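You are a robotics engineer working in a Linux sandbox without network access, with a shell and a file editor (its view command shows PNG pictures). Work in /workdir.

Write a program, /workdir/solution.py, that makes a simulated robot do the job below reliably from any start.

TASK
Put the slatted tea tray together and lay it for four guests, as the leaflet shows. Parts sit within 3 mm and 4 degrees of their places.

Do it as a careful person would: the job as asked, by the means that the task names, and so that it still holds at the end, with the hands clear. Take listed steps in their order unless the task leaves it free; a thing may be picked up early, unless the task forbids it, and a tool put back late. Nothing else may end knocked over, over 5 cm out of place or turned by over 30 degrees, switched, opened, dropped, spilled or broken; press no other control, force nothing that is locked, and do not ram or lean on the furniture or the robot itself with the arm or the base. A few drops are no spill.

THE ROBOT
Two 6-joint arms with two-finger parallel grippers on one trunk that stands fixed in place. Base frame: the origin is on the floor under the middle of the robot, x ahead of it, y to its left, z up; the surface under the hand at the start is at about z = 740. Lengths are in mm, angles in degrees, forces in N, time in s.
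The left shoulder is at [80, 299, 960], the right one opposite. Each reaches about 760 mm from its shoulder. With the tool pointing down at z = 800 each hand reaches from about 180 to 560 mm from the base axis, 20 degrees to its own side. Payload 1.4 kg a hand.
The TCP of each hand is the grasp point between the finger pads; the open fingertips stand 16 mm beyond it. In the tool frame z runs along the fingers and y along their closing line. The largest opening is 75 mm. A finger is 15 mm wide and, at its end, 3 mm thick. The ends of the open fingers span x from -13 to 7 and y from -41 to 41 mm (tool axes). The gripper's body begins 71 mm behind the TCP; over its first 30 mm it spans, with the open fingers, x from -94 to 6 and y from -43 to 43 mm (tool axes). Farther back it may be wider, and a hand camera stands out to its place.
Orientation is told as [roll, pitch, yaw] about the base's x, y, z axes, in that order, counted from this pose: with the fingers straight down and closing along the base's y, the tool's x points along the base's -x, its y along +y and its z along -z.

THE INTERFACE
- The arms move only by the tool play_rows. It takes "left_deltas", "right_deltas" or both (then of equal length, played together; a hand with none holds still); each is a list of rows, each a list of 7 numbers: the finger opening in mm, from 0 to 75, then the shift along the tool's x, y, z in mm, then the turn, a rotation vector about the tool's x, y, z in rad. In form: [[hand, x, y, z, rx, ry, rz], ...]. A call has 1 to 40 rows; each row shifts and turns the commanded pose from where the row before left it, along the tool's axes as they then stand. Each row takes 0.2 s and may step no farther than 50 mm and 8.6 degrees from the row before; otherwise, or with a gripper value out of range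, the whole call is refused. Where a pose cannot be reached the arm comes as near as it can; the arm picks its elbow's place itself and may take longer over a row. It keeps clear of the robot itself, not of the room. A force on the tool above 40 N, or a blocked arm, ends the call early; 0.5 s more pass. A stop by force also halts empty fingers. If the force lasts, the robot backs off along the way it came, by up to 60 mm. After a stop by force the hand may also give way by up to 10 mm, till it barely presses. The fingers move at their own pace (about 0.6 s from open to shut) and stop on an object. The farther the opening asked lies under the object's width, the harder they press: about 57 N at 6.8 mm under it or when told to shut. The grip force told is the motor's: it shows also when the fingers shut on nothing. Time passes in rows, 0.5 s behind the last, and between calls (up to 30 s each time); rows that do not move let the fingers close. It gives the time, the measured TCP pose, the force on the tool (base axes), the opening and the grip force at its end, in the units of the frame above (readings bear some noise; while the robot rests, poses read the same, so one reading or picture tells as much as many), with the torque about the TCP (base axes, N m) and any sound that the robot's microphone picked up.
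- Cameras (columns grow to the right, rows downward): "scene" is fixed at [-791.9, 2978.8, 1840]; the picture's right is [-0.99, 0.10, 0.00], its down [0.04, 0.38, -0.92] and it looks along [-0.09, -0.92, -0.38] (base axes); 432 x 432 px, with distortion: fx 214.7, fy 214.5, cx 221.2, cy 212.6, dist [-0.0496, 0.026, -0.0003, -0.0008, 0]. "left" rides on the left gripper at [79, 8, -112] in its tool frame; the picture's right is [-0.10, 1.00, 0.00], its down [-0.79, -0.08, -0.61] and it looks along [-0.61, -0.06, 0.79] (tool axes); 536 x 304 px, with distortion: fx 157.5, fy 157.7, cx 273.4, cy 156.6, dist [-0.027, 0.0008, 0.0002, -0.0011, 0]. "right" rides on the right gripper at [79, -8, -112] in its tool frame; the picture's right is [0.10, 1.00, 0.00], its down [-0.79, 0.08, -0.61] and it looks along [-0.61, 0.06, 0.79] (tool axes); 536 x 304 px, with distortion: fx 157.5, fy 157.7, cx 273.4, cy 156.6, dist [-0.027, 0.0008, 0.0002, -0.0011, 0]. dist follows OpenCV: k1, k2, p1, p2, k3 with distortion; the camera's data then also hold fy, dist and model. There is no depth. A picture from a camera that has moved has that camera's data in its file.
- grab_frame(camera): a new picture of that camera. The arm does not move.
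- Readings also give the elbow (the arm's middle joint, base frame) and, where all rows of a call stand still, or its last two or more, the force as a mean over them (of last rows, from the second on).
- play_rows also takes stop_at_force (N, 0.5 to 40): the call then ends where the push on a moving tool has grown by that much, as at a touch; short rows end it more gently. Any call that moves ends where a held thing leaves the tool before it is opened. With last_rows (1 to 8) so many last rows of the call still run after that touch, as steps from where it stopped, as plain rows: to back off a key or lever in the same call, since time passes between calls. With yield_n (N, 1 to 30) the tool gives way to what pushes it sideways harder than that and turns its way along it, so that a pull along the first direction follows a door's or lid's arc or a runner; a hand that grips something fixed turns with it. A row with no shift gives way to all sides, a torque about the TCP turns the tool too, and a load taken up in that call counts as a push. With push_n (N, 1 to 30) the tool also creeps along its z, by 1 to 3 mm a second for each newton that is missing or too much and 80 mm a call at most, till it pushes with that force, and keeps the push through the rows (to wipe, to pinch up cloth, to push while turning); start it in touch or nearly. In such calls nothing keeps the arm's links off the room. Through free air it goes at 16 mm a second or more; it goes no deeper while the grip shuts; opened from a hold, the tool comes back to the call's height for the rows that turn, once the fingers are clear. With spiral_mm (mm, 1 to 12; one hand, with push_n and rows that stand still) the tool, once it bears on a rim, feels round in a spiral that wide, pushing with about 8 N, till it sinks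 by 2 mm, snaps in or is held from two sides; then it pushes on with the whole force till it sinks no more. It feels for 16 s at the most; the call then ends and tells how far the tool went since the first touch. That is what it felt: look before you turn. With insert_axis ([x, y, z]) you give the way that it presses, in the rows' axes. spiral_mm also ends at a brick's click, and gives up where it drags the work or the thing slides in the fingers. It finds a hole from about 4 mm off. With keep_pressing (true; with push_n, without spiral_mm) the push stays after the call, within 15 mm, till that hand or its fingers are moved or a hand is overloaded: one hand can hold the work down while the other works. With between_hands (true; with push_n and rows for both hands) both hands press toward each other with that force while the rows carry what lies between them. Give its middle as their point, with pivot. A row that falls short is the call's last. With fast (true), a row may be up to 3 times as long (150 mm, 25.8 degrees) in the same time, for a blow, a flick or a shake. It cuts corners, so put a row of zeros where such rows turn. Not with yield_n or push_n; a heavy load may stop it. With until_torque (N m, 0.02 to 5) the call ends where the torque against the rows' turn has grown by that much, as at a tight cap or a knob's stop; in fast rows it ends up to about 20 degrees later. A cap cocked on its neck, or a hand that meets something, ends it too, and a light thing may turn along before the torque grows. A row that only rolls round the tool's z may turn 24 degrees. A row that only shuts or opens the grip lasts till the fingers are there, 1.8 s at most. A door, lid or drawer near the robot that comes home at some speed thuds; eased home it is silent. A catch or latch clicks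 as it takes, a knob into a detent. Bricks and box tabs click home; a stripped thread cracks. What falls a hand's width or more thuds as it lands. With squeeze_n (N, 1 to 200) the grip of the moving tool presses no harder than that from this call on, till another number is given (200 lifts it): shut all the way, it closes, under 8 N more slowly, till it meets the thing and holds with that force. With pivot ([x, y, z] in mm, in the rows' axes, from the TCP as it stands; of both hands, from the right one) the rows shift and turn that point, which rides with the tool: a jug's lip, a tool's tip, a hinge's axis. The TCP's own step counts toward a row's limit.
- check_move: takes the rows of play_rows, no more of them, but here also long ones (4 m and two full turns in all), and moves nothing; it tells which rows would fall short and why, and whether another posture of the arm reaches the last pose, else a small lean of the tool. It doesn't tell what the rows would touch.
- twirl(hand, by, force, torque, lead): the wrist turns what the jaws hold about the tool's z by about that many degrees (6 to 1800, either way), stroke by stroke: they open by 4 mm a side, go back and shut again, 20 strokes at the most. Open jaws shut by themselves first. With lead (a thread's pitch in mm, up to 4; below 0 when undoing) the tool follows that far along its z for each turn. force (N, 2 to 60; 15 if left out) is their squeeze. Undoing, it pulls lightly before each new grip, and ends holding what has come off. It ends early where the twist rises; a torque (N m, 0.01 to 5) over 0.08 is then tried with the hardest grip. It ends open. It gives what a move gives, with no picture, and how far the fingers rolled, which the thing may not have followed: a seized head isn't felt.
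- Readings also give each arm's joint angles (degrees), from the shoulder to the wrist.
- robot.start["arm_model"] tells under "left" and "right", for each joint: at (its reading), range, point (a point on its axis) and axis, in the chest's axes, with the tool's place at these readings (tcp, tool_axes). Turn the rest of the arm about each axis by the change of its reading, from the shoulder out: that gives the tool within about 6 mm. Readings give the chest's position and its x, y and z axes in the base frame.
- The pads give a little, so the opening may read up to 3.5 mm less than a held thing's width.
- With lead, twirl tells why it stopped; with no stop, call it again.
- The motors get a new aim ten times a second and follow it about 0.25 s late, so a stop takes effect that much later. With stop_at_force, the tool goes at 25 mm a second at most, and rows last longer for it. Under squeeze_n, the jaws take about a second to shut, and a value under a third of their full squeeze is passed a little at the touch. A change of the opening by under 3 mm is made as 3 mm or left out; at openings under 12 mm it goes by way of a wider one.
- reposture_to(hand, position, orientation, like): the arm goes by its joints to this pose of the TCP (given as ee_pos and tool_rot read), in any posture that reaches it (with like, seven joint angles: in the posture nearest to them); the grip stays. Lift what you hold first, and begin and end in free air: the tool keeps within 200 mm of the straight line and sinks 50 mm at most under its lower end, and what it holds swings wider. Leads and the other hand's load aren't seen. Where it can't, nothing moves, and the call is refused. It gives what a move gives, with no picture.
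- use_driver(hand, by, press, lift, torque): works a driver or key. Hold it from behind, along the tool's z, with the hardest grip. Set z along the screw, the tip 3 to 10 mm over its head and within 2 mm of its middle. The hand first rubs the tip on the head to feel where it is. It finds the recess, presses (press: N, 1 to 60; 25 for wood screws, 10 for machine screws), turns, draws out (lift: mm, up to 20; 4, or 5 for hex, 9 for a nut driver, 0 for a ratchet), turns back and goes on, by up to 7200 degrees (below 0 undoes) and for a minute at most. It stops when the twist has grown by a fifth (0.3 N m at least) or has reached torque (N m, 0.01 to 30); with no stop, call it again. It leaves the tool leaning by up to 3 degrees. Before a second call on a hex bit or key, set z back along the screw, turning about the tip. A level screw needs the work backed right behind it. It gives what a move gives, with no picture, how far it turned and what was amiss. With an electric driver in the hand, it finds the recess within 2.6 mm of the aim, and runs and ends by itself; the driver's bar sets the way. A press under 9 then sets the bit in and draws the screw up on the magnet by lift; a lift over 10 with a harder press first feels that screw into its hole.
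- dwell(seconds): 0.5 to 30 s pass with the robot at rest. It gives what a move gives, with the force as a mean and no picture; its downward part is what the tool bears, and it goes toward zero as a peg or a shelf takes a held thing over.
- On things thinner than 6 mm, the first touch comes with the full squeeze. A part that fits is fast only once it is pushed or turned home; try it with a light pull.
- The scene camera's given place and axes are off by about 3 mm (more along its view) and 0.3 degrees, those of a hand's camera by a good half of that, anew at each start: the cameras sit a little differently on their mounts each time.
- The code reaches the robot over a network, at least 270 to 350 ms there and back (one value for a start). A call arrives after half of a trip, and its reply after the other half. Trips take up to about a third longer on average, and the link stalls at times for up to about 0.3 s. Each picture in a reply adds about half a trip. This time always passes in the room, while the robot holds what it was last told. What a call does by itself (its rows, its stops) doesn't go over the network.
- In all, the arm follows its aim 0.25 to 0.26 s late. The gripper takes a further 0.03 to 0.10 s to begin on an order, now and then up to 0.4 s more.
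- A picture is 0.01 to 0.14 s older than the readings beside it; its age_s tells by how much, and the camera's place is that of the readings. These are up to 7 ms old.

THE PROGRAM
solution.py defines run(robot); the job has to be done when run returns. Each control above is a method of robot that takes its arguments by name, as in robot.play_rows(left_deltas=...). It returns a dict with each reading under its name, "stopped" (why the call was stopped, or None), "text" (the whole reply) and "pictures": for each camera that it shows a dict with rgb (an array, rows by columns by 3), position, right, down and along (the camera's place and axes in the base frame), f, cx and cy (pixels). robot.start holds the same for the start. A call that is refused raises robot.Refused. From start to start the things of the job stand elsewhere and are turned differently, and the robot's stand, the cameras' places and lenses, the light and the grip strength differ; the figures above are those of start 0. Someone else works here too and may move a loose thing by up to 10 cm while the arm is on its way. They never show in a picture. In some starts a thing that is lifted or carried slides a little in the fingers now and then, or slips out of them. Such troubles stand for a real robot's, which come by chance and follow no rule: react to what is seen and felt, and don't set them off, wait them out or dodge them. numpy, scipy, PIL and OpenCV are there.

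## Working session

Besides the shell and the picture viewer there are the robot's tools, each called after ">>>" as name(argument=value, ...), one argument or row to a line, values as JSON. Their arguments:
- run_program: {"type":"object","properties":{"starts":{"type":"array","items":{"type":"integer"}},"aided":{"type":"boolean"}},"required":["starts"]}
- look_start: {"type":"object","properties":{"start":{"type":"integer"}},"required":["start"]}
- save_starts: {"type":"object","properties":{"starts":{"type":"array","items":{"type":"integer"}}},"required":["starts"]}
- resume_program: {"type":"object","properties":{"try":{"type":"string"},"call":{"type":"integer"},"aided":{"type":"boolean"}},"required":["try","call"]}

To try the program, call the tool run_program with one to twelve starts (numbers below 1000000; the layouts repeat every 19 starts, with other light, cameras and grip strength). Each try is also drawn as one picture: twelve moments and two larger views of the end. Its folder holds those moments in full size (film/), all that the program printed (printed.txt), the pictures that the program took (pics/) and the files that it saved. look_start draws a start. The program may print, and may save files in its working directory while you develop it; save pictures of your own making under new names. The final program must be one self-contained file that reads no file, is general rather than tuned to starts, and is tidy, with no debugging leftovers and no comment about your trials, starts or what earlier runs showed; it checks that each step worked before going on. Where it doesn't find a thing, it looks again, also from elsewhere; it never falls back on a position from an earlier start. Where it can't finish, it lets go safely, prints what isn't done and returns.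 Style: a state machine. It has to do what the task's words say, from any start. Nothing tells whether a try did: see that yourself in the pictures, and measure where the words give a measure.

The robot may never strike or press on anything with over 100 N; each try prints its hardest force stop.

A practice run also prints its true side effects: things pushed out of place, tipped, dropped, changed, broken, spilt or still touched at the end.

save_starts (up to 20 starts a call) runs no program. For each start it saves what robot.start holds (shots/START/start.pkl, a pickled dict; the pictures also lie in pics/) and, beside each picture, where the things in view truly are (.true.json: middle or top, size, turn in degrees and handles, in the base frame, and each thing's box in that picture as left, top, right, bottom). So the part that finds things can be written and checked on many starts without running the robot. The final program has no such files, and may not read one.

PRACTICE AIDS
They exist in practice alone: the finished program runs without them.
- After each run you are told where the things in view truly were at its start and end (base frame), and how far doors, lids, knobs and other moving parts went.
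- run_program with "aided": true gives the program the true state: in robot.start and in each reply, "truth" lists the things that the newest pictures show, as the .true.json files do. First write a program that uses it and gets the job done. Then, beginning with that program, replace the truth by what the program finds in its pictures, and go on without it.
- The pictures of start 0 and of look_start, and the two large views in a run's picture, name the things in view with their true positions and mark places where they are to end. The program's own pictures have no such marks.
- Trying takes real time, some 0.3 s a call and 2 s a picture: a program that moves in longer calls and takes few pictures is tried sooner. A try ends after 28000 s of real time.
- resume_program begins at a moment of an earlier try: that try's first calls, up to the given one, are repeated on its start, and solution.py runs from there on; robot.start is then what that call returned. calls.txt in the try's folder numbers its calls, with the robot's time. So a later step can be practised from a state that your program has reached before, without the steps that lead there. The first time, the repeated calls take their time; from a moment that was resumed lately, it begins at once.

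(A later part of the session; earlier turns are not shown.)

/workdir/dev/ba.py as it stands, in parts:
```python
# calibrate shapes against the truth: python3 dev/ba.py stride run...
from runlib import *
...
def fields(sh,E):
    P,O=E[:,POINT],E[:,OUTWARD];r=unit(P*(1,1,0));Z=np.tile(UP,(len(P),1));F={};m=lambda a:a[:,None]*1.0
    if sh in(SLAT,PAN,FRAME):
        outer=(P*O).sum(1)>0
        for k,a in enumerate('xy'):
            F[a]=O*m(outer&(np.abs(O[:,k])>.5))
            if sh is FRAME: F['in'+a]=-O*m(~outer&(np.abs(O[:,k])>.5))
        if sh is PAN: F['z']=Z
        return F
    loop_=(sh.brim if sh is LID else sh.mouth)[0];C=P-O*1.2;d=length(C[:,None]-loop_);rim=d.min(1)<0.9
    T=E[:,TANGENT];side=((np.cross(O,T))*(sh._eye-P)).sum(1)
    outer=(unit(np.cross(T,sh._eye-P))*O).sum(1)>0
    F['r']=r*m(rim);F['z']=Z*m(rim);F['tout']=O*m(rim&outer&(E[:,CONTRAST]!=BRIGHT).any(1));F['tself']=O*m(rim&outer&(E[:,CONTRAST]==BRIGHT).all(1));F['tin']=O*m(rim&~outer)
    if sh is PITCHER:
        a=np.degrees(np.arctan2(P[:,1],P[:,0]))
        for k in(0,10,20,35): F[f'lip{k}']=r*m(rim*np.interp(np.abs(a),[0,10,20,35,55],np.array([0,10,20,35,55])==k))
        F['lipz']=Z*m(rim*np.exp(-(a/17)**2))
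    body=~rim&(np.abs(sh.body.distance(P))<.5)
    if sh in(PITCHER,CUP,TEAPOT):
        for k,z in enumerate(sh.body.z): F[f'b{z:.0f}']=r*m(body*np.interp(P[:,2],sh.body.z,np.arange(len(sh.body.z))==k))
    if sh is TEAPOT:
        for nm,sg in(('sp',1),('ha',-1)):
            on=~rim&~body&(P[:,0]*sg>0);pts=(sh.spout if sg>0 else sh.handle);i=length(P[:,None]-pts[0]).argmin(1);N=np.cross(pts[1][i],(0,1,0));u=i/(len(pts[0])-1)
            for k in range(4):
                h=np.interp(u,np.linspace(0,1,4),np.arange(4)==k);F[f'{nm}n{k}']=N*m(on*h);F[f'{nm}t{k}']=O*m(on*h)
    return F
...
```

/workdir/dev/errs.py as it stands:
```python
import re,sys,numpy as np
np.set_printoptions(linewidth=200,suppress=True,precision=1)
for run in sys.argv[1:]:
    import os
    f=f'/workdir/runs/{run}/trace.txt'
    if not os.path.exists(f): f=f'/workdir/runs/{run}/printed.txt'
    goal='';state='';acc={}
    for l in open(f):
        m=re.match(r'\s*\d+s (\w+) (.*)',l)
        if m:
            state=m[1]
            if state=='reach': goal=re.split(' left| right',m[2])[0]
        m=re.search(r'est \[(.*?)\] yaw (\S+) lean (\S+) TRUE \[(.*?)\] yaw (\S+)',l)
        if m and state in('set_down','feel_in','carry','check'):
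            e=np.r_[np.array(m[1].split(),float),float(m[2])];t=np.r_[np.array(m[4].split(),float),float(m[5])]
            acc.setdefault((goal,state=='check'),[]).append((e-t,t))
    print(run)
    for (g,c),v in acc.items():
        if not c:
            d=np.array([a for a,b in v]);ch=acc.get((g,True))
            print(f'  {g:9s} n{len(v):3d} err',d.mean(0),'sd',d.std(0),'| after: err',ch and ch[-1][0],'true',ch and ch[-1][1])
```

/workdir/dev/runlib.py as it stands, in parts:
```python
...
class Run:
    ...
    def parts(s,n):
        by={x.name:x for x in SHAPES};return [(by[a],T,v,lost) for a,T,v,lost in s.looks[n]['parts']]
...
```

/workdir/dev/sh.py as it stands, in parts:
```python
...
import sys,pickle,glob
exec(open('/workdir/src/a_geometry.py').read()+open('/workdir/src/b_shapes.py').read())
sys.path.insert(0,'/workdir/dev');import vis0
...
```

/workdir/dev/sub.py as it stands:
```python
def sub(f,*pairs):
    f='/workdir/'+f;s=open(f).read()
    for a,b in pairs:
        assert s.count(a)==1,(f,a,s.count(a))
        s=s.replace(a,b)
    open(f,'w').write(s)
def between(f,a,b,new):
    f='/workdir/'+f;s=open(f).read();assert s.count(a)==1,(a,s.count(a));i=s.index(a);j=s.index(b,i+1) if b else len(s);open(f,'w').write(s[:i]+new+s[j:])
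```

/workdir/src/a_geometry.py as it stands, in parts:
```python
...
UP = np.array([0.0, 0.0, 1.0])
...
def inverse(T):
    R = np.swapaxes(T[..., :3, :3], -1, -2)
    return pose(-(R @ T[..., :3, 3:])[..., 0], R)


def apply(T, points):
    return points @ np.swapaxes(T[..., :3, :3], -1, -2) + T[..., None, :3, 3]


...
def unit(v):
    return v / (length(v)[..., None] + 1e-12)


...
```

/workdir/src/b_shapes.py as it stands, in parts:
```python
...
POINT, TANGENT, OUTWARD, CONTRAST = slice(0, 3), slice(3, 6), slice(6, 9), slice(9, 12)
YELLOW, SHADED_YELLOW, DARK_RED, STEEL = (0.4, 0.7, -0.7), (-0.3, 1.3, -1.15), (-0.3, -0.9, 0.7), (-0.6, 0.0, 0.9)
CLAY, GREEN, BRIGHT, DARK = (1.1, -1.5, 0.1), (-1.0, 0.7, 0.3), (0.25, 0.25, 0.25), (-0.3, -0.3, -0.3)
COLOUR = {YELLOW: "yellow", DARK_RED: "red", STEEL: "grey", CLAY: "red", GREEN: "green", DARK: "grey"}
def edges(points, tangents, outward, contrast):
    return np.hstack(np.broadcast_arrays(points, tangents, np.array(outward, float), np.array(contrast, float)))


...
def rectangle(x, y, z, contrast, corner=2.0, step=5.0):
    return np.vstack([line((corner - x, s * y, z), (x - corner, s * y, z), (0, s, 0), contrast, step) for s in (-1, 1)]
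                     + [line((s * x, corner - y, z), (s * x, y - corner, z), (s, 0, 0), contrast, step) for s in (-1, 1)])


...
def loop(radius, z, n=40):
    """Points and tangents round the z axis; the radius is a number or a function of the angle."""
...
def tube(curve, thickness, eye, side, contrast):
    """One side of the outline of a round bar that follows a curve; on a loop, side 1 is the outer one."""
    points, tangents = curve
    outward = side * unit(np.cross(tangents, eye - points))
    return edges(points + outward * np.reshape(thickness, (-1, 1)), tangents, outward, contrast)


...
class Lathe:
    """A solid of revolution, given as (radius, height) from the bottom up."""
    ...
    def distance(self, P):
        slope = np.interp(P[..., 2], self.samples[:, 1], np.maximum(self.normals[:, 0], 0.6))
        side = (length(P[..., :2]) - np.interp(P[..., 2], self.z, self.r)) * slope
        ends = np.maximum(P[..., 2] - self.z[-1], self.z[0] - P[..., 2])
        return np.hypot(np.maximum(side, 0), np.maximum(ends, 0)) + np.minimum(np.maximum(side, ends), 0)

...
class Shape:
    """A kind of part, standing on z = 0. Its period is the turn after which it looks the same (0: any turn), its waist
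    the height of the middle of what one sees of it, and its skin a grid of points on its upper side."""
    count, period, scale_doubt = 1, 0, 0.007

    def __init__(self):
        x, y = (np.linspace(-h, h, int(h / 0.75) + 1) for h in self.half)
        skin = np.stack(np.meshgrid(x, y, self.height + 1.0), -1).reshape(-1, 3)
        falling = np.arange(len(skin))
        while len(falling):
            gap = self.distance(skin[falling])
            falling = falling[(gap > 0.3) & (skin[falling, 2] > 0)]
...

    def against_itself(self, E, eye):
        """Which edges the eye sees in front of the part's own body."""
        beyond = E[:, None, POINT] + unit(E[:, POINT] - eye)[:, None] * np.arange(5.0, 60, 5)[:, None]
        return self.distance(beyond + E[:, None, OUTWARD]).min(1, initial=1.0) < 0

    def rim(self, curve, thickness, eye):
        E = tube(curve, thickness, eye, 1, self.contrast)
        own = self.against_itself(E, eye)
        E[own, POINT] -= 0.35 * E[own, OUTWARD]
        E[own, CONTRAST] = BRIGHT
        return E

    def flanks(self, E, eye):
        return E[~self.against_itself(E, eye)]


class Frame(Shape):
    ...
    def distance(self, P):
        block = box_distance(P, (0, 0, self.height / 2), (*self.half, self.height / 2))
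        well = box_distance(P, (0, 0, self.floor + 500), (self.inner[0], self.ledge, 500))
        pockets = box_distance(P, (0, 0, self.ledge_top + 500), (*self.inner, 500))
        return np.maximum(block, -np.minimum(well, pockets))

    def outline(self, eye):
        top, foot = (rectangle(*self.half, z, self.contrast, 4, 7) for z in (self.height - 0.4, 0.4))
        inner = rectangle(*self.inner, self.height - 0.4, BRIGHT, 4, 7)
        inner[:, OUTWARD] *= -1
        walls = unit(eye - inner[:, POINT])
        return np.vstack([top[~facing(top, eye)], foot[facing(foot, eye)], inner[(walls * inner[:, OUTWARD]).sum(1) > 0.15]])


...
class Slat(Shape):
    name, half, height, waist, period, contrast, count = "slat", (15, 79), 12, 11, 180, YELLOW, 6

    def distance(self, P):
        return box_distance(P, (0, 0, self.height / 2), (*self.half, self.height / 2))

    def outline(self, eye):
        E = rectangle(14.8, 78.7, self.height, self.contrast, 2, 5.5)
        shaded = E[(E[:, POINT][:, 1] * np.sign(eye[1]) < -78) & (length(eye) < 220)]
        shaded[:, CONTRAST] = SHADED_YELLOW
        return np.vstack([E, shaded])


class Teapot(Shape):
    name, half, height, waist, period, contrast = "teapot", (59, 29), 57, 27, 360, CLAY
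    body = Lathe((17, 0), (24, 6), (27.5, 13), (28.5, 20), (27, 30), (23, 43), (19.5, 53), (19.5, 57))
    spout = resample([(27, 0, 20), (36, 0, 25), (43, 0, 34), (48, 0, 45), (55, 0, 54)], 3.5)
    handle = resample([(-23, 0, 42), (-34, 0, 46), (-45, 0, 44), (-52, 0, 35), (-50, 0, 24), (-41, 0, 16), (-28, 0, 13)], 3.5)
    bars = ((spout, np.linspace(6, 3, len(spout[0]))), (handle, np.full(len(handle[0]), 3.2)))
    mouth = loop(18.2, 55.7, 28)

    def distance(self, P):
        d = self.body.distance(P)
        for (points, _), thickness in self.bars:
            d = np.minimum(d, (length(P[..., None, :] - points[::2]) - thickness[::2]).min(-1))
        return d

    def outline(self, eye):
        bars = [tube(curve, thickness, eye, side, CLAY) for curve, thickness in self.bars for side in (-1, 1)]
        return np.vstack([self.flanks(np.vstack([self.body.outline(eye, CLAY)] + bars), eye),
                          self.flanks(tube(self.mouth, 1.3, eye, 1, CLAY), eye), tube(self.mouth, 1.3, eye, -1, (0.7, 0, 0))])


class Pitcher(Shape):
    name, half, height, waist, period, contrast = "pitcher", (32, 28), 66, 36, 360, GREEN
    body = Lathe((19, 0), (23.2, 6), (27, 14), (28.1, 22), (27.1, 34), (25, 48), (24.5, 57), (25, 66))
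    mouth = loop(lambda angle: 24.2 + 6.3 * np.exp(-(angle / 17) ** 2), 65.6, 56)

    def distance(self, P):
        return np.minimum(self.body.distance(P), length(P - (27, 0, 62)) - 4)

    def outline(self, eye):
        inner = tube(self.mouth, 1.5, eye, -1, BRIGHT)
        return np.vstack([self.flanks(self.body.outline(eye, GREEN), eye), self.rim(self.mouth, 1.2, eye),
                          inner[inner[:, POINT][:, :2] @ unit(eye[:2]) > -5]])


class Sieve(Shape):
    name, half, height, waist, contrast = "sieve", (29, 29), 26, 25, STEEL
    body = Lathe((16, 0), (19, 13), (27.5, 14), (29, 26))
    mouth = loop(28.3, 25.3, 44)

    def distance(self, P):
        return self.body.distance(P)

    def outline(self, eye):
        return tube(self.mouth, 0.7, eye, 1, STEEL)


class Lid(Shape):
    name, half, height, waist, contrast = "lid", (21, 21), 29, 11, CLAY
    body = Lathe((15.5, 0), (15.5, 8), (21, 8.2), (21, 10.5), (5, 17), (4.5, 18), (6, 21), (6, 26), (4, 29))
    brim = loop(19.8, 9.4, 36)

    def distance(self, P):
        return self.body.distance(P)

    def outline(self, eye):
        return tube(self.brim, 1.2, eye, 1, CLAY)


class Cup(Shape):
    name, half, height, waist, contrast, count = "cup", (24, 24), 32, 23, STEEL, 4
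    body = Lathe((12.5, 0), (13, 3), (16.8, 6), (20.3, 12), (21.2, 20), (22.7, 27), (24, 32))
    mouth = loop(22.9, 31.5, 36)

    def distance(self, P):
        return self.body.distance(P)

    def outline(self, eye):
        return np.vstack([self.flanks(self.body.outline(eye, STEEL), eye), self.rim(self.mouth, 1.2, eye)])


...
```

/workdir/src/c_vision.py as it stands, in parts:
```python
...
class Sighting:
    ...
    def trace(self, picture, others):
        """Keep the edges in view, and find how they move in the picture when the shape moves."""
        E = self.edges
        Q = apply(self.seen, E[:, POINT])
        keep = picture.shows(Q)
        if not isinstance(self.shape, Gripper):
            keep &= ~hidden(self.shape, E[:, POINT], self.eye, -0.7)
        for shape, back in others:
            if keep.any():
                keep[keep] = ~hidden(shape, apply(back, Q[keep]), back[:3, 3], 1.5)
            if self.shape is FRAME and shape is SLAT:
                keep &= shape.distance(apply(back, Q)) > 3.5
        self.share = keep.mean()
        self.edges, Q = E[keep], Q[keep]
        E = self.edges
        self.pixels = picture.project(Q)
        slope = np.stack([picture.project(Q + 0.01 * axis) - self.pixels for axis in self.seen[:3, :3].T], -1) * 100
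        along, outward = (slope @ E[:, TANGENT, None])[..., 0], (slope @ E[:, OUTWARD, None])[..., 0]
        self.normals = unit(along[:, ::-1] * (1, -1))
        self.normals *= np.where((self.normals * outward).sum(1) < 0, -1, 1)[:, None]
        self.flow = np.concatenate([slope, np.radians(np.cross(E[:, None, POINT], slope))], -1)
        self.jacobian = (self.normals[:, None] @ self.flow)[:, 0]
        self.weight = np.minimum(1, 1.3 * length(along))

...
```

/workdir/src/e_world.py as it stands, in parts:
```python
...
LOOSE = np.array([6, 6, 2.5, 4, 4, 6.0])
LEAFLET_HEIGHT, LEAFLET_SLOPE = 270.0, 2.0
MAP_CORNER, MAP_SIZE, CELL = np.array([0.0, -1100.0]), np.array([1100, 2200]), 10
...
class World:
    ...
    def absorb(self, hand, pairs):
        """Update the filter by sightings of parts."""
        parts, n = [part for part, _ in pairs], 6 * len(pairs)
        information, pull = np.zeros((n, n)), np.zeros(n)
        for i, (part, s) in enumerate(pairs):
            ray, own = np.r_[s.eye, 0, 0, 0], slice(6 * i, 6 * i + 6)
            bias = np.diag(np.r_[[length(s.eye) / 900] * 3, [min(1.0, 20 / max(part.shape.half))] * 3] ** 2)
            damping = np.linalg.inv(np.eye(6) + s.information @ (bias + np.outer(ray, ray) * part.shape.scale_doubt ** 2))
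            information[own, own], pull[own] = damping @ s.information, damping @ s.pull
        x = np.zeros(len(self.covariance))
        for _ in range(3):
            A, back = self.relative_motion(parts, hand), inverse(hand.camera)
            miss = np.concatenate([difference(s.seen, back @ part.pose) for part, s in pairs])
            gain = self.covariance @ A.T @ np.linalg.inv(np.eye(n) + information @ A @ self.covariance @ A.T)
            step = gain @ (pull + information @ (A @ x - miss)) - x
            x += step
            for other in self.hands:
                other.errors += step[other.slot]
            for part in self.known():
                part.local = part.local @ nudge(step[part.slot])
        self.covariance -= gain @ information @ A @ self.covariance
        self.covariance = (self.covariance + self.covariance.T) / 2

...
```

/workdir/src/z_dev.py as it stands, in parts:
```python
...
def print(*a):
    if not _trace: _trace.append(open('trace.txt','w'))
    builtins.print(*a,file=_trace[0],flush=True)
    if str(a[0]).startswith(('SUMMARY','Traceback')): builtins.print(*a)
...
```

View /workdir/v/a.png

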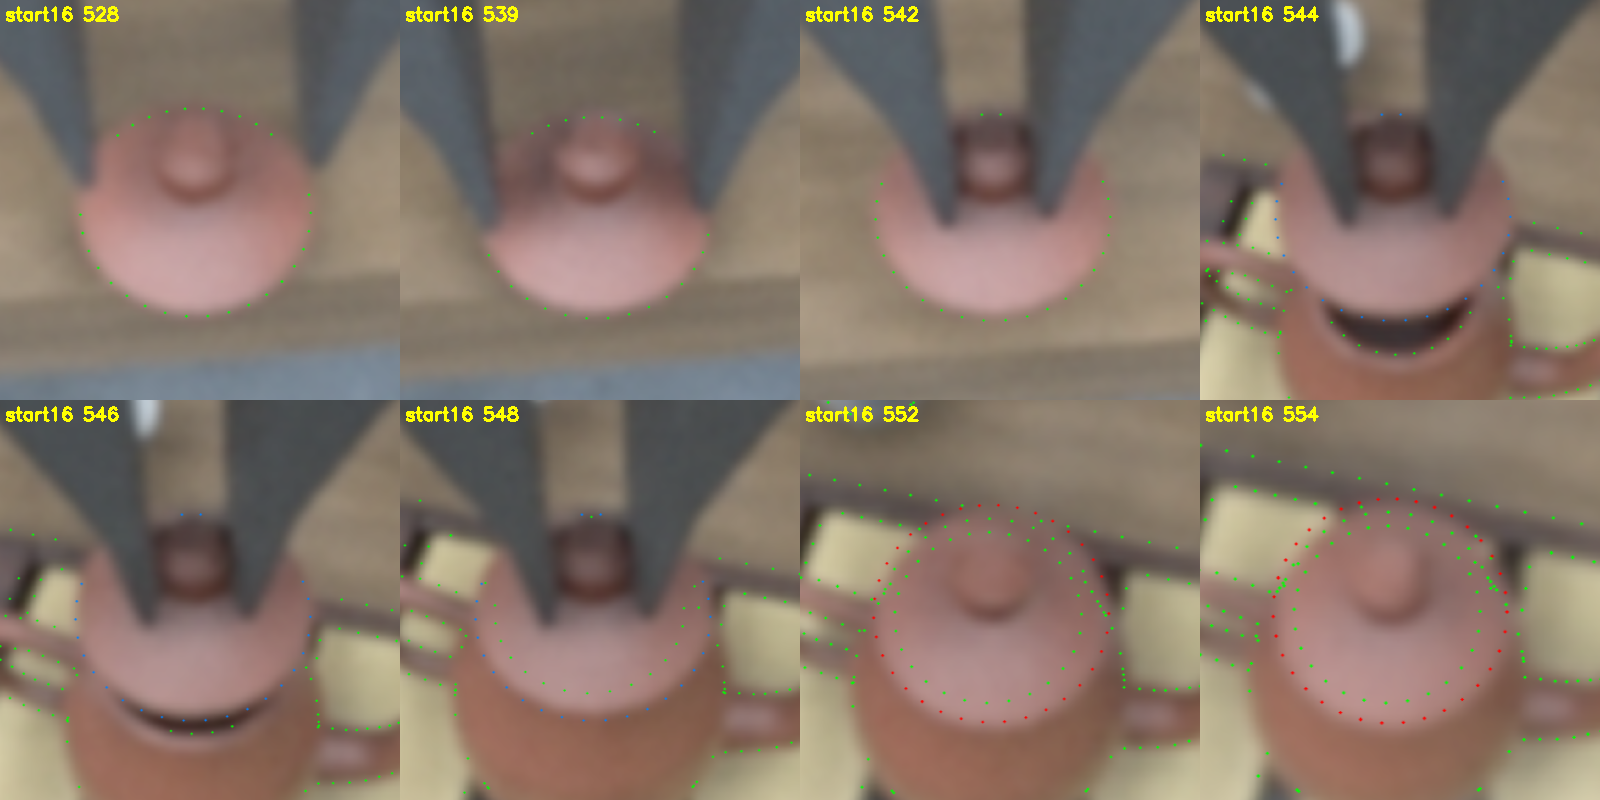

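```bash
cd /workdir; grep -A18 "reach lid" runs/013_start0/trace.txt | head -19 | cut -c1-200;  grep -A14 "reach lid" runs/013_start5/trace.txt | head -15 | cut -c1-200; python3 dev/errs.py 013_start0 013_start5 013_start16 013_start8| grep -v slat; cd dev; time python3 ba.py 2 013_start0:380:700 013_start5:300:700 013_start16:330:556 013_start8:400:900
```

```text
   887s reach lid left fam 0 at [350.4 766.  739.9] tilt 10 to lid [443.6 411.8]
    620 l see  1  P1.00   grasp [-11.1  -3.   60.5   0.6  -0.2   0.6] T[361.0, 767.0, 754.0] -117.0 0
   893s grasp 
    622 l see  1  P1.00   grasp [-1.6  4.2 14.4 -0.7 -0.1 -0.1] T[361.0, 767.0, 754.0] -117.0 0
    625 l see  1  P1.00   grasp [-4.8 -1.1 22.   0.3 -0.3  0.2] T[361.0, 767.0, 754.0] -117.0 0
    628 l see  1  P1.00   grasp [-3.6  0.1 18.4 -0.  -0.2  0.1] T[361.0, 767.0, 754.0] -117.0 0
    630 l see  1  P1.00   grasp [ 0.   0.1  0.2 -0.  -0.1 -0. ] T[361.0, 767.0, 754.0] -117.0 0
   910s carry width 12.9
    633 l see  1  P0.96   inhand [-0.1  0.3  1.1  0.3  0.3  0.4]
    635 l see 11F P0.86   est [-16.    0.5  29.6] yaw -0.0 lean 2.4 TRUE [-4.   1.1 35. ] yaw -0.0 tilt 0 inhand [-11.3   0.3  -4.4   1.3  -2.4   0.7]
   916s set_down 
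    637 l see 11F --   est [-0.3 -0.6 11.3] yaw 0.0 lean 0.3 TRUE [11.   0.6 17. ] yaw -0.0 tilt 2 inhand [-11.3   0.3  -4.4   1.3  -2.4   0.7]
    639 l see 11F --   est [-0.5  0.7  1.5] yaw 0.0 lean 0.2 TRUE [11.1  2.6  8. ] yaw -0.0 tilt 2 inhand [-11.3   0.3  -4.4   1.3  -2.4   0.7]
   926s check width 21.1
    643 l see 12F -- ['lid']  est [-0.5  0.6  0. ] yaw 0.0 lean 0.0 TRUE [10.1  1.6  7. ] yaw -0.0 tilt 0 T[457.0, 400.0, 858.0] -136.0 0
    645 l see 12F -- ['lid']  est [-0.5  0.6  0. ] yaw 0.0 lean 0.0 TRUE [10.1  1.6  7. ] yaw -0.0 tilt 0 T[457.0, 400.0, 858.0] -136.0 0
   930s search 
    647 l see 13F -- ['lid']  est [-0.6  0.6  0. ] yaw -0.0 lean 0.0 TRUE [10.1  1.6  7. ] yaw -0.0 tilt 0 T[457.0, 400.0, 858.0] -136.0 0
    649 l see 10F -- ['lid']  est [-0.5  0.6  0. ] yaw -0.0 lean 0.0 TRUE [10.1  1.6  7. ] yaw -0.0 tilt 0 T[457.0, 400.0, 858.0] -136.0 0
   745s reach lid left fam 0 at [262.  773.2 740. ] tilt 0 to lid [389.4 417.9]
    503 l see  9F P0.89   grasp [ 2.4  0.6 57.5  0.2  0.   0.2] T[285.0, 768.0, 754.0] -4.0 0
   751s grasp 
    505 l see  9F P1.00   grasp [ 0.6 -0.1 17.8  0.   0.1  0.1] T[285.0, 768.0, 754.0] -4.0 0
    507 l see  9F P0.91   grasp [ 0.1  0.3  0.7 -0.   0.2  0.1] T[285.0, 768.0, 754.0] -4.0 0
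   761s carry width 12.9
    510 l see  9F P1.00   inhand [-0.2  0.   0.4  0.3 -0.   0.3]
    512 l see 14F P0.67   est [-2.8 -4.3 31.8] yaw 0.0 lean 1.7 TRUE [-5.  -1.9 35. ] yaw -0.0 tilt 1 inhand [-0.7  0.1  0.3  0.3 -1.1  0.3]
   767s set_down 
    514 l see 13F P0.58   est [ 0.4 -0.7 14. ] yaw 0.0 lean 0.3 TRUE [-2.  2. 16.] yaw -0.0 tilt 1 inhand [-1.2  0.   0.6  0.3 -1.1  0.3]
    516 l see 12F --   est [ 0.8 -0.9 -2.1] yaw -0.0 lean 0.2 TRUE [-1.  2.  0.] yaw -0.0 tilt 0 inhand [-1.2  0.   0.6  0.3 -1.1  0.3]
   777s check width 21.1
    520 l see 15F P0.58   est [-0. -0.  0.] yaw 0.0 lean 0.0 TRUE [-1.  1.  0.] yaw -0.0 tilt 0 T[405.0, 410.0, 851.0] 48.0 0
    522 l see 15F P0.54   est [-0.2 -0.3  0. ] yaw 0.0 lean 0.0 TRUE [-1.  1.  0.] yaw -0.0 tilt 0 T[405.0, 410.0, 851.0] 48.0 0
   781s reach cup 1 left fam 0 at [519.9 414.8 739.9] tilt 0 to cup 1 [307.2 449. ]
013_start0
  drip pan  n  3 err [-0.2  0.3  0.4  0. ] sd [0.3 0.4 0.1 0. ] | after: err [-0.4  0.1  0.3 -0.1] true [-1.   0.  -0.3  0. ]
  pitcher   n 19 err [0.3 0.4 0.2 0. ] sd [0.3 0.4 0.3 0.2] | after: err [-0.3  0.7  0.1  0. ] true [-1.  0.  0.  0.]
  teapot    n 11 err [-0.  -0.5  0.1 -1.4] sd [0.2 0.5 0.3 0.7] | after: err [-0.8 -0.5  0.5 -1.2] true [ 0.   0.  -0.5  2. ]
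  sieve     n  5 err [0.7 0.6 0.  0. ] sd [0.2 0.6 0.2 0. ] | after: err [ 0.4  0.8  1.  -0. ] true [ 0.  0. -1.  0.]
  lid       n  7 err [-4.6 -0.5 -3.9  0. ] sd [6.1 0.7 1.7 0. ] | after: err [-0.4 -0.4 -0.   0. ] true [-2.  -0.9  0.  -0. ]
  cup 1     n  9 err [ 0.8 -0.4  0.3  0. ] sd [0.3 0.3 0.4 0. ] | after: err [ 0.8 -0.6  0.   0. ] true [ 0.  0.  0. -0.]
  cup 2     n  8 err [ 0.9 -0.8  0.9  0. ] sd [0.4 1.  0.4 0. ] | after: err [ 0.7 -0.5  0.1  0. ] true [ 0. -1.  0. -0.]
  cup 3     n 14 err [ 0.2 -0.5 -0.5  0. ] sd [0.3 0.2 0.5 0. ] | after: err [ 1.  -0.4  0.  -0. ] true [-1.  0.  0.  0.]
  cup 4     n  3 err [ 0.5 -0.7  0.2  0. ] sd [0.3 0.2 0.4 0. ] | after: err [0.  0.1 0.1 0. ] true [-1.  0.  0. -0.]
013_start5
  drip pan  n  4 err [0.5 0.1 0.1 0.1] sd [0.5 0.5 0.4 0.1] | after: err [-0.7  0.5  0.3 -0.1] true [-1.   0.  -0.3  0. ]
  pitcher   n  3 err [ 0.   0.9  0.1 -1.7] sd [0.2 0.4 0.1 0.4] | after: err [ 0.2 -0.6  0.  -1.2] true [0. 0. 0. 2.]
  teapot    n 19 err [ 0.   1.1 -0.  -3.1] sd [2.  0.9 0.4 2.2] | after: err [-2.   0.3  0.5 -0.7] true [ 2.  -1.  -0.5  1. ]
  sieve     n  6 err [1.1 0.8 1.2 0. ] sd [0.2 0.3 0.4 0. ] | after: err [ 0.8  0.1  1.  -0. ] true [-1.  0. -1.  0.]
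  lid       n  3 err [ 2.1 -2.7 -2.4  0. ] sd [0.2 0.2 0.5 0. ] | after: err [ 0.8 -1.3  0.   0. ] true [-1.  1.  0. -0.]
  cup 1     n 17 err [-1.1 -0.   0.6  0. ] sd [0.2 0.3 0.4 0. ] | after: err [-1.1 -0.5  0.   0. ] true [ 2. -1.  0. -0.]
  cup 2     n  6 err [-0.9  0.1 -0.2  0. ] sd [0.4 0.1 0.4 0. ] | after: err [-1.2  0.   0.   0. ] true [ 1. -1.  0. -0.]
  cup 3     n  4 err [-1.1 -0.4  0.4  0. ] sd [0.7 0.3 0.4 0. ] | after: err [-0.7 -0.1  0.   0. ] true [ 1.  0.  0. -0.]
  cup 4     n  4 err [-1.7 -0.9 -0.3  0. ] sd [0.1 0.3 0.5 0. ] | after: err [-1.  -0.6  0.   0. ] true [ 2.  1.  0. -0.]
013_start16
  drip pan  n  8 err [-1.   0.8  0.6 -0. ] sd [0.5 0.2 0.3 0.1] | after: err [-1.   0.8  0.3 -0.2] true [ 1.  -1.  -0.3  0. ]
  pitcher   n  4 err [ 0.8  0.4 -0.4 -0.5] sd [0.1 0.2 0.2 0.2] | after: err [-0.4  0.6  0.1  0.1] true [-1. -1.  0.  0.]
  teapot    n 10 err [-0.5  0.1 -0.9 -0.1] sd [0.3 0.3 0.5 0.2] | after: err [ 0.2  0.3  0.5 -0.2] true [ 0.  -1.  -0.5  0. ]
  sieve     n  4 err [1.1 0.2 0.1 0. ] sd [0.3 0.  0.3 0. ] | after: err [ 0.8  0.3  1.  -0. ] true [-1.  0. -1.  0.]
  lid       n  3 err [ 0.6 -0.1 -5.8  0. ] sd [0.1 0.1 0.1 0. ] | after: err [0.5 0.1 0.  0. ] true [ 0.  0.  0. -0.]
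013_start8
  drip pan  n  7 err [-1.5  0.5 -0.1  0.1] sd [0.2 0.4 0.2 0.2] | after: err [-1.5  0.7  0.3 -0. ] true [ 2.   0.  -0.3  0. ]
  pitcher   n  7 err [-0.2  1.  -0.  -0.5] sd [0.3 0.4 0.2 0.4] | after: err [-0.3  0.9  0.   0.4] true [ 1. -1.  0.  0.]
  teapot    n  4 err [-0.3 -0.4 -0.5  0. ] sd [0.3 0.5 0.3 0.2] | after: err [ 0.4 -0.4  0.5 -0.5] true [ 0.   1.  -0.5  0. ]
  sieve     n  8 err [-0.1  0.1  0.1  0. ] sd [0.3 0.3 0.3 0. ] | after: err [ 0.2 -0.4  1.  -0. ] true [ 1.  0. -1.  0.]
  lid       n  6 err [ 2.1 -2.1 -1.7  0. ] sd [0.3 0.5 0.9 0. ] | after: err [ 1.6 -0.4  0.   0. ] true [-1.  1.  0. -0.]
  cup 1     n  8 err [ 1.7 -0.9  1.9  0. ] sd [0.2 0.3 0.3 0. ] | after: err [ 1.1 -0.8  0.1 -0. ] true [-1.  1.  0.  0.]
  cup 2     n  3 err [ 1.3 -0.   1.3  0. ] sd [0.2 0.2 0.2 0. ] | after: err [0.4 0.1 0.1 0. ] true [-1.  0.  0. -0.]
  cup 3     n  3 err [ 0.6 -0.5  0.7  0. ] sd [0.2 0.1 0.3 0. ] | after: err [ 0.5 -0.1  0.1  0. ] true [ 0.  1.  0. -0.]
  cup 4     n  8 err [ -0.8 -15.7  -2.    0. ] sd [1.5 3.1 2.4 0. ] | after: err [ -1.8 -17.   -0.    0. ] true [ 1.7 17.9  0.   0. ]
196 pictures
cup       b12 +0.5 b20 +0.1 b27 -0.0 b3 -0.9 b32 +0.3 b6 +0.2 r +0.3 tin +0.1 tout -0.1 tself +0.1 z +0.5
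frame     inx +0.1 iny +0.2 x -0.4 y +0.1
lid       r +0.0 tout +0.2 z -0.6
pitcher   b0 +0.0? b14 -0.2 b22 -0.0 b34 -0.2 b48 +0.5 b57 +0.1 b6 -0.5 b66 +0.6 lip0 -0.2 lip10 -0.1 lip20 +0.1 lip35 +0.1 lipz -0.0 r +0.1 tin +0.0 tout +0.1 tself -0.0 z +0.5
sieve     r +0.4 tout -0.1 z +0.9
slat      x +0.1 y +0.3
teapot    b0 -0.1? b13 +0.2 b20 +0.2 b30 +0.7 b43 +0.4 b53 +0.2 b57 -0.1 b6 -0.1 han0 -0.6 han1 -1.3 han2 +1.1 han3 +1.2 hat0 +0.0 hat1 -0.0 hat2 -0.2 hat3 -0.0 r -0.3 spn0 +1.4 spn1 -0.5 spn2 +0.6 spn3 +0.7 spt0 +0.4 spt1 +0.3 spt2 +0.1 spt3 +0.2 tin +0.1 tout +0.2 z +0.5

cup       b12 +0.2 b20 -0.1 b27 -0.3 b3 -1.1 b32 +0.1 b6 -0.1 r +0.3 tin -0.1 tout -0.3 tself +0.1 z +0.5
frame     inx +0.1 iny +0.1 x -0.4 y +0.0
lid       r -0.1 tout +0.1 z -0.6
pitcher   b0 +0.0? b14 -0.2 b22 -0.0 b34 -0.2 b48 +0.5 b57 +0.1 b6 -0.5 b66 +0.6 lip0 -0.2 lip10 -0.1 lip20 +0.1 lip35 +0.1 lipz +0.0 r +0.1 tin +0.0 tout +0.1 tself -0.0 z +0.4
px        cup +0.2 frame +0.0 lid +0.3 pitcher +0.0 sieve +0.2 slat +0.1 teapot +0.1
sieve     r +0.3 tout -0.2 z +0.9
slat      x +0.0 y +0.2
teapot    b0 -0.1? b13 +0.1 b20 +0.2 b30 +0.6 b43 +0.3 b53 +0.1 b57 -0.1 b6 -0.2 han0 -0.5 han1 -1.2 han2 +1.1 han3 +1.2 hat0 -0.1 hat1 -0.1 hat2 -0.3 hat3 -0.1 r -0.3 spn0 +1.3 spn1 -0.5 spn2 +0.5 spn3 +0.7 spt0 +0.3 spt1 +0.2 spt2 +0.0 spt3 +0.2 tin +0.1 tout +0.1 z +0.5

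real	0m25.595s
user	0m48.239s
sys	0m0.504s
```

```bash
cd /workdir/dev; cat > t1.py <<'E'
from ba import *
for name,ns in (('013_start16',(539,542,544,546,548,552)),('013_start5',(507,510,512,514,516,520)),('013_start0',(630,633,635,637,639))):
    R=Run(name)
    for n in ns:
        l=R.looks[n];tool=l['cam']@inverse(l['mount'])
        t=[t for t in l['truth'] if NAME.get(t['name']) is LID][0]
        T=[T for sh,T,v,lost in R.parts(n) if sh is LID][0]
        rep=R.calls[n-2][2];side=l['side']
        print(name,n,t['centre'],t['foot_top_z'],t['size'],'est lid z %.1f tool z %.1f'%(T[2,3],tool[2,3]),'read',rep[side+'_ee_pos'],rep[side+'_grip_width'])
E
python3 t1.py
```

```text
013_start16 539 [188.0, 767.0, 754.0] [740.0, 769.0] [42.0, 42.0, 29.0] est lid z 740.1 tool z 774.5 read [180.7, 778.0, 779.5] 32.9
013_start16 542 [187.0, 767.0, 785.0] [770.0, 800.0] [42.0, 42.0, 29.0] est lid z 770.8 tool z 805.6 read [181.1, 775.6, 811.0] 13.2
013_start16 544 [351.0, 411.0, 888.0] [873.0, 903.0] [42.0, 42.0, 29.0] est lid z 868.1 tool z 902.9 read [350.0, 411.5, 904.6] 13.2
013_start16 546 [354.0, 411.0, 870.0] [855.0, 885.0] [42.0, 42.0, 29.0] est lid z 850.1 tool z 884.9 read [353.1, 411.3, 886.1] 13.2
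013_start16 548 [354.0, 410.0, 853.0] [838.0, 868.0] [42.0, 42.0, 29.0] est lid z 833.4 tool z 868.2 read [353.2, 410.6, 869.0] 13.2
013_start16 552 [354.0, 410.0, 851.0] [837.0, 866.0] [42.0, 42.0, 29.0] est lid z 837.0 tool z 901.2 read [350.6, 409.6, 903.4] 75.1
013_start5 507 [285.0, 768.0, 754.0] [740.0, 769.0] [42.0, 42.0, 29.0] est lid z 740.1 tool z 774.2 read [276.3, 783.5, 781.2] 32.8
013_start5 510 [284.0, 768.0, 785.0] [771.0, 800.0] [42.0, 42.0, 29.0] est lid z 772.3 tool z 805.4 read [275.6, 783.0, 813.1] 12.9
013_start5 512 [402.0, 414.0, 886.0] [870.0, 901.0] [42.0, 42.0, 29.0] est lid z 869.1 tool z 902.3 read [401.0, 417.5, 902.8] 12.9
013_start5 514 [406.0, 411.0, 867.0] [853.0, 882.0] [42.0, 42.0, 29.0] est lid z 851.3 tool z 884.2 read [404.8, 414.3, 885.3] 12.9
013_start5 516 [406.0, 410.0, 851.0] [837.0, 866.0] [42.0, 42.0, 29.0] est lid z 835.3 tool z 868.1 read [404.2, 413.5, 868.3] 12.9
013_start5 520 [405.0, 410.0, 851.0] [837.0, 866.0] [42.0, 42.0, 29.0] est lid z 837.4 tool z 906.6 read [404.7, 413.6, 907.4] 74.9
013_start0 630 [361.0, 767.0, 754.0] [740.0, 769.0] [42.0, 42.0, 29.0] est lid z 739.9 tool z 774.3 read [356.2, 778.1, 782.4] 33.1
013_start0 633 [358.0, 764.0, 783.0] [768.0, 797.0] [42.0, 42.0, 29.0] est lid z 768.9 tool z 802.1 read [354.6, 775.2, 810.2] 12.9
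013_start0 635 [456.0, 414.0, 886.0] [871.0, 901.0] [42.0, 42.0, 29.0] est lid z 866.8 tool z 902.8 read [457.2, 415.4, 906.0] 12.9
013_start0 637 [456.0, 399.0, 868.0] [853.0, 884.0] [42.0, 42.0, 29.0] est lid z 848.5 tool z 885.0 read [457.0, 400.2, 887.0] 12.9
013_start0 639 [458.0, 399.0, 859.0] [843.0, 874.0] [42.0, 42.0, 29.0] est lid z 838.7 tool z 875.3 read [458.5, 400.6, 876.9] 12.9
```

```bash
cd /workdir; cat > /tmp/e.py <<'E'
import sys;sys.path.insert(0,'/workdir/dev')
from sub import *
sub('src/b_shapes.py',
('''    def against_itself(self, E, eye):
        """Which edges the eye sees in front of the part's own body."""
        beyond = E[:, None, POINT] + unit(E[:, POINT] - eye)[:, None] * np.arange(5.0, 60, 5)[:, None]
        return self.distance(beyond + E[:, None, OUTWARD]).min(1, initial=1.0) < 0
''','''    def backs(self, E, eye, T=np.eye(4)):
        """Which edges the eye sees in front of this shape; T leads from their axes to the shape's."""
        points = apply(T, E[:, POINT] + E[:, OUTWARD])[:, None]
        return self.distance(points + unit(points - eye) * np.arange(5.0, 60, 5)[:, None]).min(1, initial=1.0) < 0
'''),
('own = self.against_itself(E, eye)','own = self.backs(E, eye)'),
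('return E[~self.against_itself(E, eye)]','return E[~self.backs(E, eye)]'),
('''    the height of the middle of what one sees of it, and its skin a grid of points on its upper side."""
    count, period, scale_doubt = 1, 0, 0.007''','''    the height of the middle of what one sees of it, and its skin a grid of points on its upper side. In its place it
    may cover the rim of another kind."""
    count, period, covers = 1, 0, ()'''),
('''    name, half, height, waist, period, contrast, count = "slat", (15, 79), 12, 11, 180, YELLOW, 6
''','''    name, half, height, waist, period, contrast, count, covers = "slat", (15, 79), 12, 11, 180, YELLOW, 6, Frame
'''),
('rectangle(14.8, 78.7, self.height','rectangle(14.85, 78.9, self.height'),
('rectangle(*self.half, z, self.contrast, 4, 7) for z in (self.height - 0.4, 0.4))','rectangle(135.6, 88.1, z, self.contrast, 4, 7) for z in (self.height - 0.4, 0.4))'),
('(27.5, 13), (28.5, 20), (27, 30), (23, 43), (19.5, 53), (19.5, 57))','(27.7, 13), (28.7, 20), (27.6, 30), (23.4, 43), (19.7, 53), (19.4, 57))'),
('[(27, 0, 20), (36, 0, 25), (43, 0, 34), (48, 0, 45), (55, 0, 54)]','[(26.3, 0, 21.2), (36, 0, 25), (43, 0, 34), (47.5, 0, 45.3), (54.4, 0, 54.4)]'),
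('[(-23, 0, 42), (-34, 0, 46), (-45, 0, 44), (-52, 0, 35), (-50, 0, 24), (-41, 0, 16), (-28, 0, 13)], 3.5)','[(-22.8, 0, 42.6), (-34, 0, 47), (-45.7, 0, 45), (-52, 0, 35), (-49, 0, 24.6), (-40.5, 0, 17),\n                       (-27.7, 0, 14.2)], 3.5)'),
('np.linspace(6, 3, len(spout[0]))','np.linspace(6.4, 3.1, len(spout[0]))'),
('mouth = loop(18.2, 55.7, 28)','mouth = loop(18.0, 56.2, 28)'),
('(19, 0), (23.2, 6), (27, 14), (28.1, 22), (27.1, 34), (25, 48), (24.5, 57), (25, 66))','(19, 0), (22.7, 6), (26.8, 14), (28.1, 22), (26.9, 34), (25.5, 48), (24.6, 57), (25.5, 66))'),
('24.2 + 6.3 * np.exp(-(angle / 17) ** 2), 65.6, 56)','24.3 + 6.1 * np.exp(-(angle / 17) ** 2), 66.1, 56)'),
('''"sieve", (29, 29), 26, 25, STEEL''','''"sieve", (29, 29), 26, 25, STEEL, Pitcher'''),
('''    name, half, height, waist, contrast = "sieve"''','''    name, half, height, waist, contrast, covers = "sieve"'''),
('loop(28.3, 25.3, 44)','loop(28.6, 26.1, 44)'),
('(13, 3), (16.8, 6), (20.3, 12), (21.2, 20), (22.7, 27), (24, 32))','(12.5, 3), (16.9, 6), (20.7, 12), (21.3, 20), (22.7, 27), (24.2, 32))'),
('loop(22.9, 31.5, 36)','loop(23.15, 32.0, 36)'),
('''    name, half, height, waist, contrast = "lid", (21, 21), 29, 11, CLAY''','''    name, half, height, waist, contrast, covers = "lid", (21, 21), 29, 11, CLAY, Teapot'''),
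('''    brim = loop(19.8, 9.4, 36)
''','''    brim = loop(19.9, 8.9, 36)
    knob = Lathe(*[(6 * np.sin(a), 23 - 6 * np.cos(a)) for a in np.linspace(0, np.pi, 13)])
'''),
('''        return tube(self.brim, 1.2, eye, 1, CLAY)
''','''        ray = unit(eye - (0, 0, 23))
        across = unit(np.cross(UP, ray))
        angle = np.radians(np.linspace(-60, 60, 7))[:, None]
        outward = np.cos(angle) * np.cross(across, ray) + np.sin(angle) * across
        return np.vstack([tube(self.brim, 1.2, eye, 1, CLAY), edges((0, 0, 23) + 6 * outward, np.cross(ray, outward), outward, DARK)])
'''),
('''    knob = Lathe(*[(6 * np.sin(a), 23 - 6 * np.cos(a)) for a in np.linspace(0, np.pi, 13)])
''',''),
('CLAY, GREEN, BRIGHT, DARK = (1.1, -1.5, 0.1), ','CLAY, PALE, GREEN, BRIGHT, DARK = (1.1, -1.5, 0.1), (0.0, 0.3, 0.5), '),
)
sub('src/c_vision.py',
('''            if self.shape is FRAME and shape is SLAT:
                keep &= shape.distance(apply(back, Q)) > 3.5
''','''            if isinstance(self.shape, shape.covers):
                keep &= shape.distance(apply(back, Q)) > 3.5
            if self.shape is LID and shape is TEAPOT:
                E[shape.backs(E, back[:3, 3], back @ self.seen) & (E[:, CONTRAST] == CLAY).all(1), CONTRAST] = PALE
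'''))
sub('src/e_world.py',('np.outer(ray, ray) * part.shape.scale_doubt ** 2','np.outer(ray, ray) * SCALE_DOUBT ** 2'),
('LEAFLET_HEIGHT, LEAFLET_SLOPE = 270.0, 2.0','SCALE_DOUBT = 0.008\nLEAFLET_HEIGHT, LEAFLET_SLOPE = 270.0, 2.0'))
sub('dev/ba.py',
('''    loop_=(sh.brim''','''    if sh is LID:
        kn=(E[:,CONTRAST]==DARK).all(1);pale=(E[:,CONTRAST]==PALE).all(1);cl=~kn&~pale
        return {'t':O*m(cl),'z':Z*m(cl),'pt':O*m(pale),'pz':Z*m(pale),'kt':O*m(kn),'kz':Z*m(kn)}
    loop_=(sh.brim'''))
E
python3 /tmp/e.py; cat dev/lib.py | head -20; cd dev; python3 ba.py 2 013_start0:380:700 013_start5:300:700 013_start16:330:556 013_start8:400:900 | head -9;  python3 ba.py 1 013_start0:618:633 013_start0:990:1100 013_start5:500:600 013_start16:524:560 | grep -E "lid|pictures"
```

```text
import sys,pickle,glob,json,time
for _f in sorted(glob.glob('/workdir/src/[a-y]_*.py')): exec(compile(open(_f).read(),_f,'exec'))
np.set_printoptions(linewidth=220,suppress=True,precision=2)
NAME={'clay teapot':TEAPOT,'clay teapot lid':LID,'tasting cup':CUP,'tea pitcher':PITCHER,'tea sieve':SIEVE,'slat':SLAT,'drip pan':PAN,'tea tray frame':FRAME}
def layout(s):
    th={}
    for c in ['scene','left','right']:
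        for t in json.load(open(f'/workdir/shots/{s}/pics/000_{c}.true.json'))['things']: th[(t['name'],tuple(t['centre']))]=t
    return list(th.values())
def canvas(pic,sc=3): return cv2.resize((255*np.clip(pic.rgb/230,0,1)**.75).astype(np.uint8)[:,:,::-1],None,fx=sc,fy=sc,interpolation=cv2.INTER_CUBIC)
def dots(im,uv,col,sc=3):
    for u in uv: cv2.circle(im,tuple(((u+.5)*sc*8-4).astype(int)),9,col,-1,cv2.LINE_AA,3)
def overlay(im,s,col=None,sc=3): dots(im,s.pixels+s.normals*(s.jacobian@difference(s.seen,getattr(s,'fitted',s.seen)))[:,None],col or((0,255,0) if s.good else (0,0,255)),sc)
196 pictures
cup       b12 +0.3 b20 +0.1 b27 -0.1 b32 +0.0 b6 +0.1 r +0.1 tin +0.1 tout -0.2 tself +0.1 z +0.2
frame     inx +0.1 iny +0.2 x +0.0 y +0.0
lid       kt +0.8 kz -0.4? pt -0.3 pz +0.6? t +0.2 z -0.4
pitcher   b0 +0.1? b14 -0.2 b22 -0.0 b34 -0.1 b48 +0.1 b57 -0.1 b6 -0.3 b66 +0.1 lip0 -0.1 lip10 -0.1 lip20 +0.1 lip35 +0.1 lipz +0.0 r -0.0 tin +0.0 tout +0.1 tself -0.0 z +0.2
sieve     r +0.1 tout -0.1 z +0.3
slat      x +0.1 y +0.1
teapot    b0 -0.0? b13 +0.0 b20 +0.1 b30 +0.4 b43 +0.3 b53 +0.1 b57 +0.1 b6 -0.1 han0 -0.2 han1 -0.8 han2 +0.6 han3 +0.8 hat0 +0.1 hat1 -0.1 hat2 -0.2 hat3 -0.0 r -0.2 spn0 +1.0 spn1 -0.6 spn2 +0.3 spn3 +0.3 spt0 +0.2 spt1 +0.1 spt2 -0.0 spt3 +0.2 tin +0.0 tout +0.2 z +0.2

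68 pictures
lid       kt +0.8 kz -0.3? pt -0.4 pz +0.6 t +0.0 z -0.1
lid       kt +0.8 kz -0.3? pt -0.4 pz +0.6 t -0.1 z -0.1
px        cup +0.3 frame -0.1 lid +0.1 pitcher -0.3 sieve +0.4 slat +0.2 teapot +0.0
```

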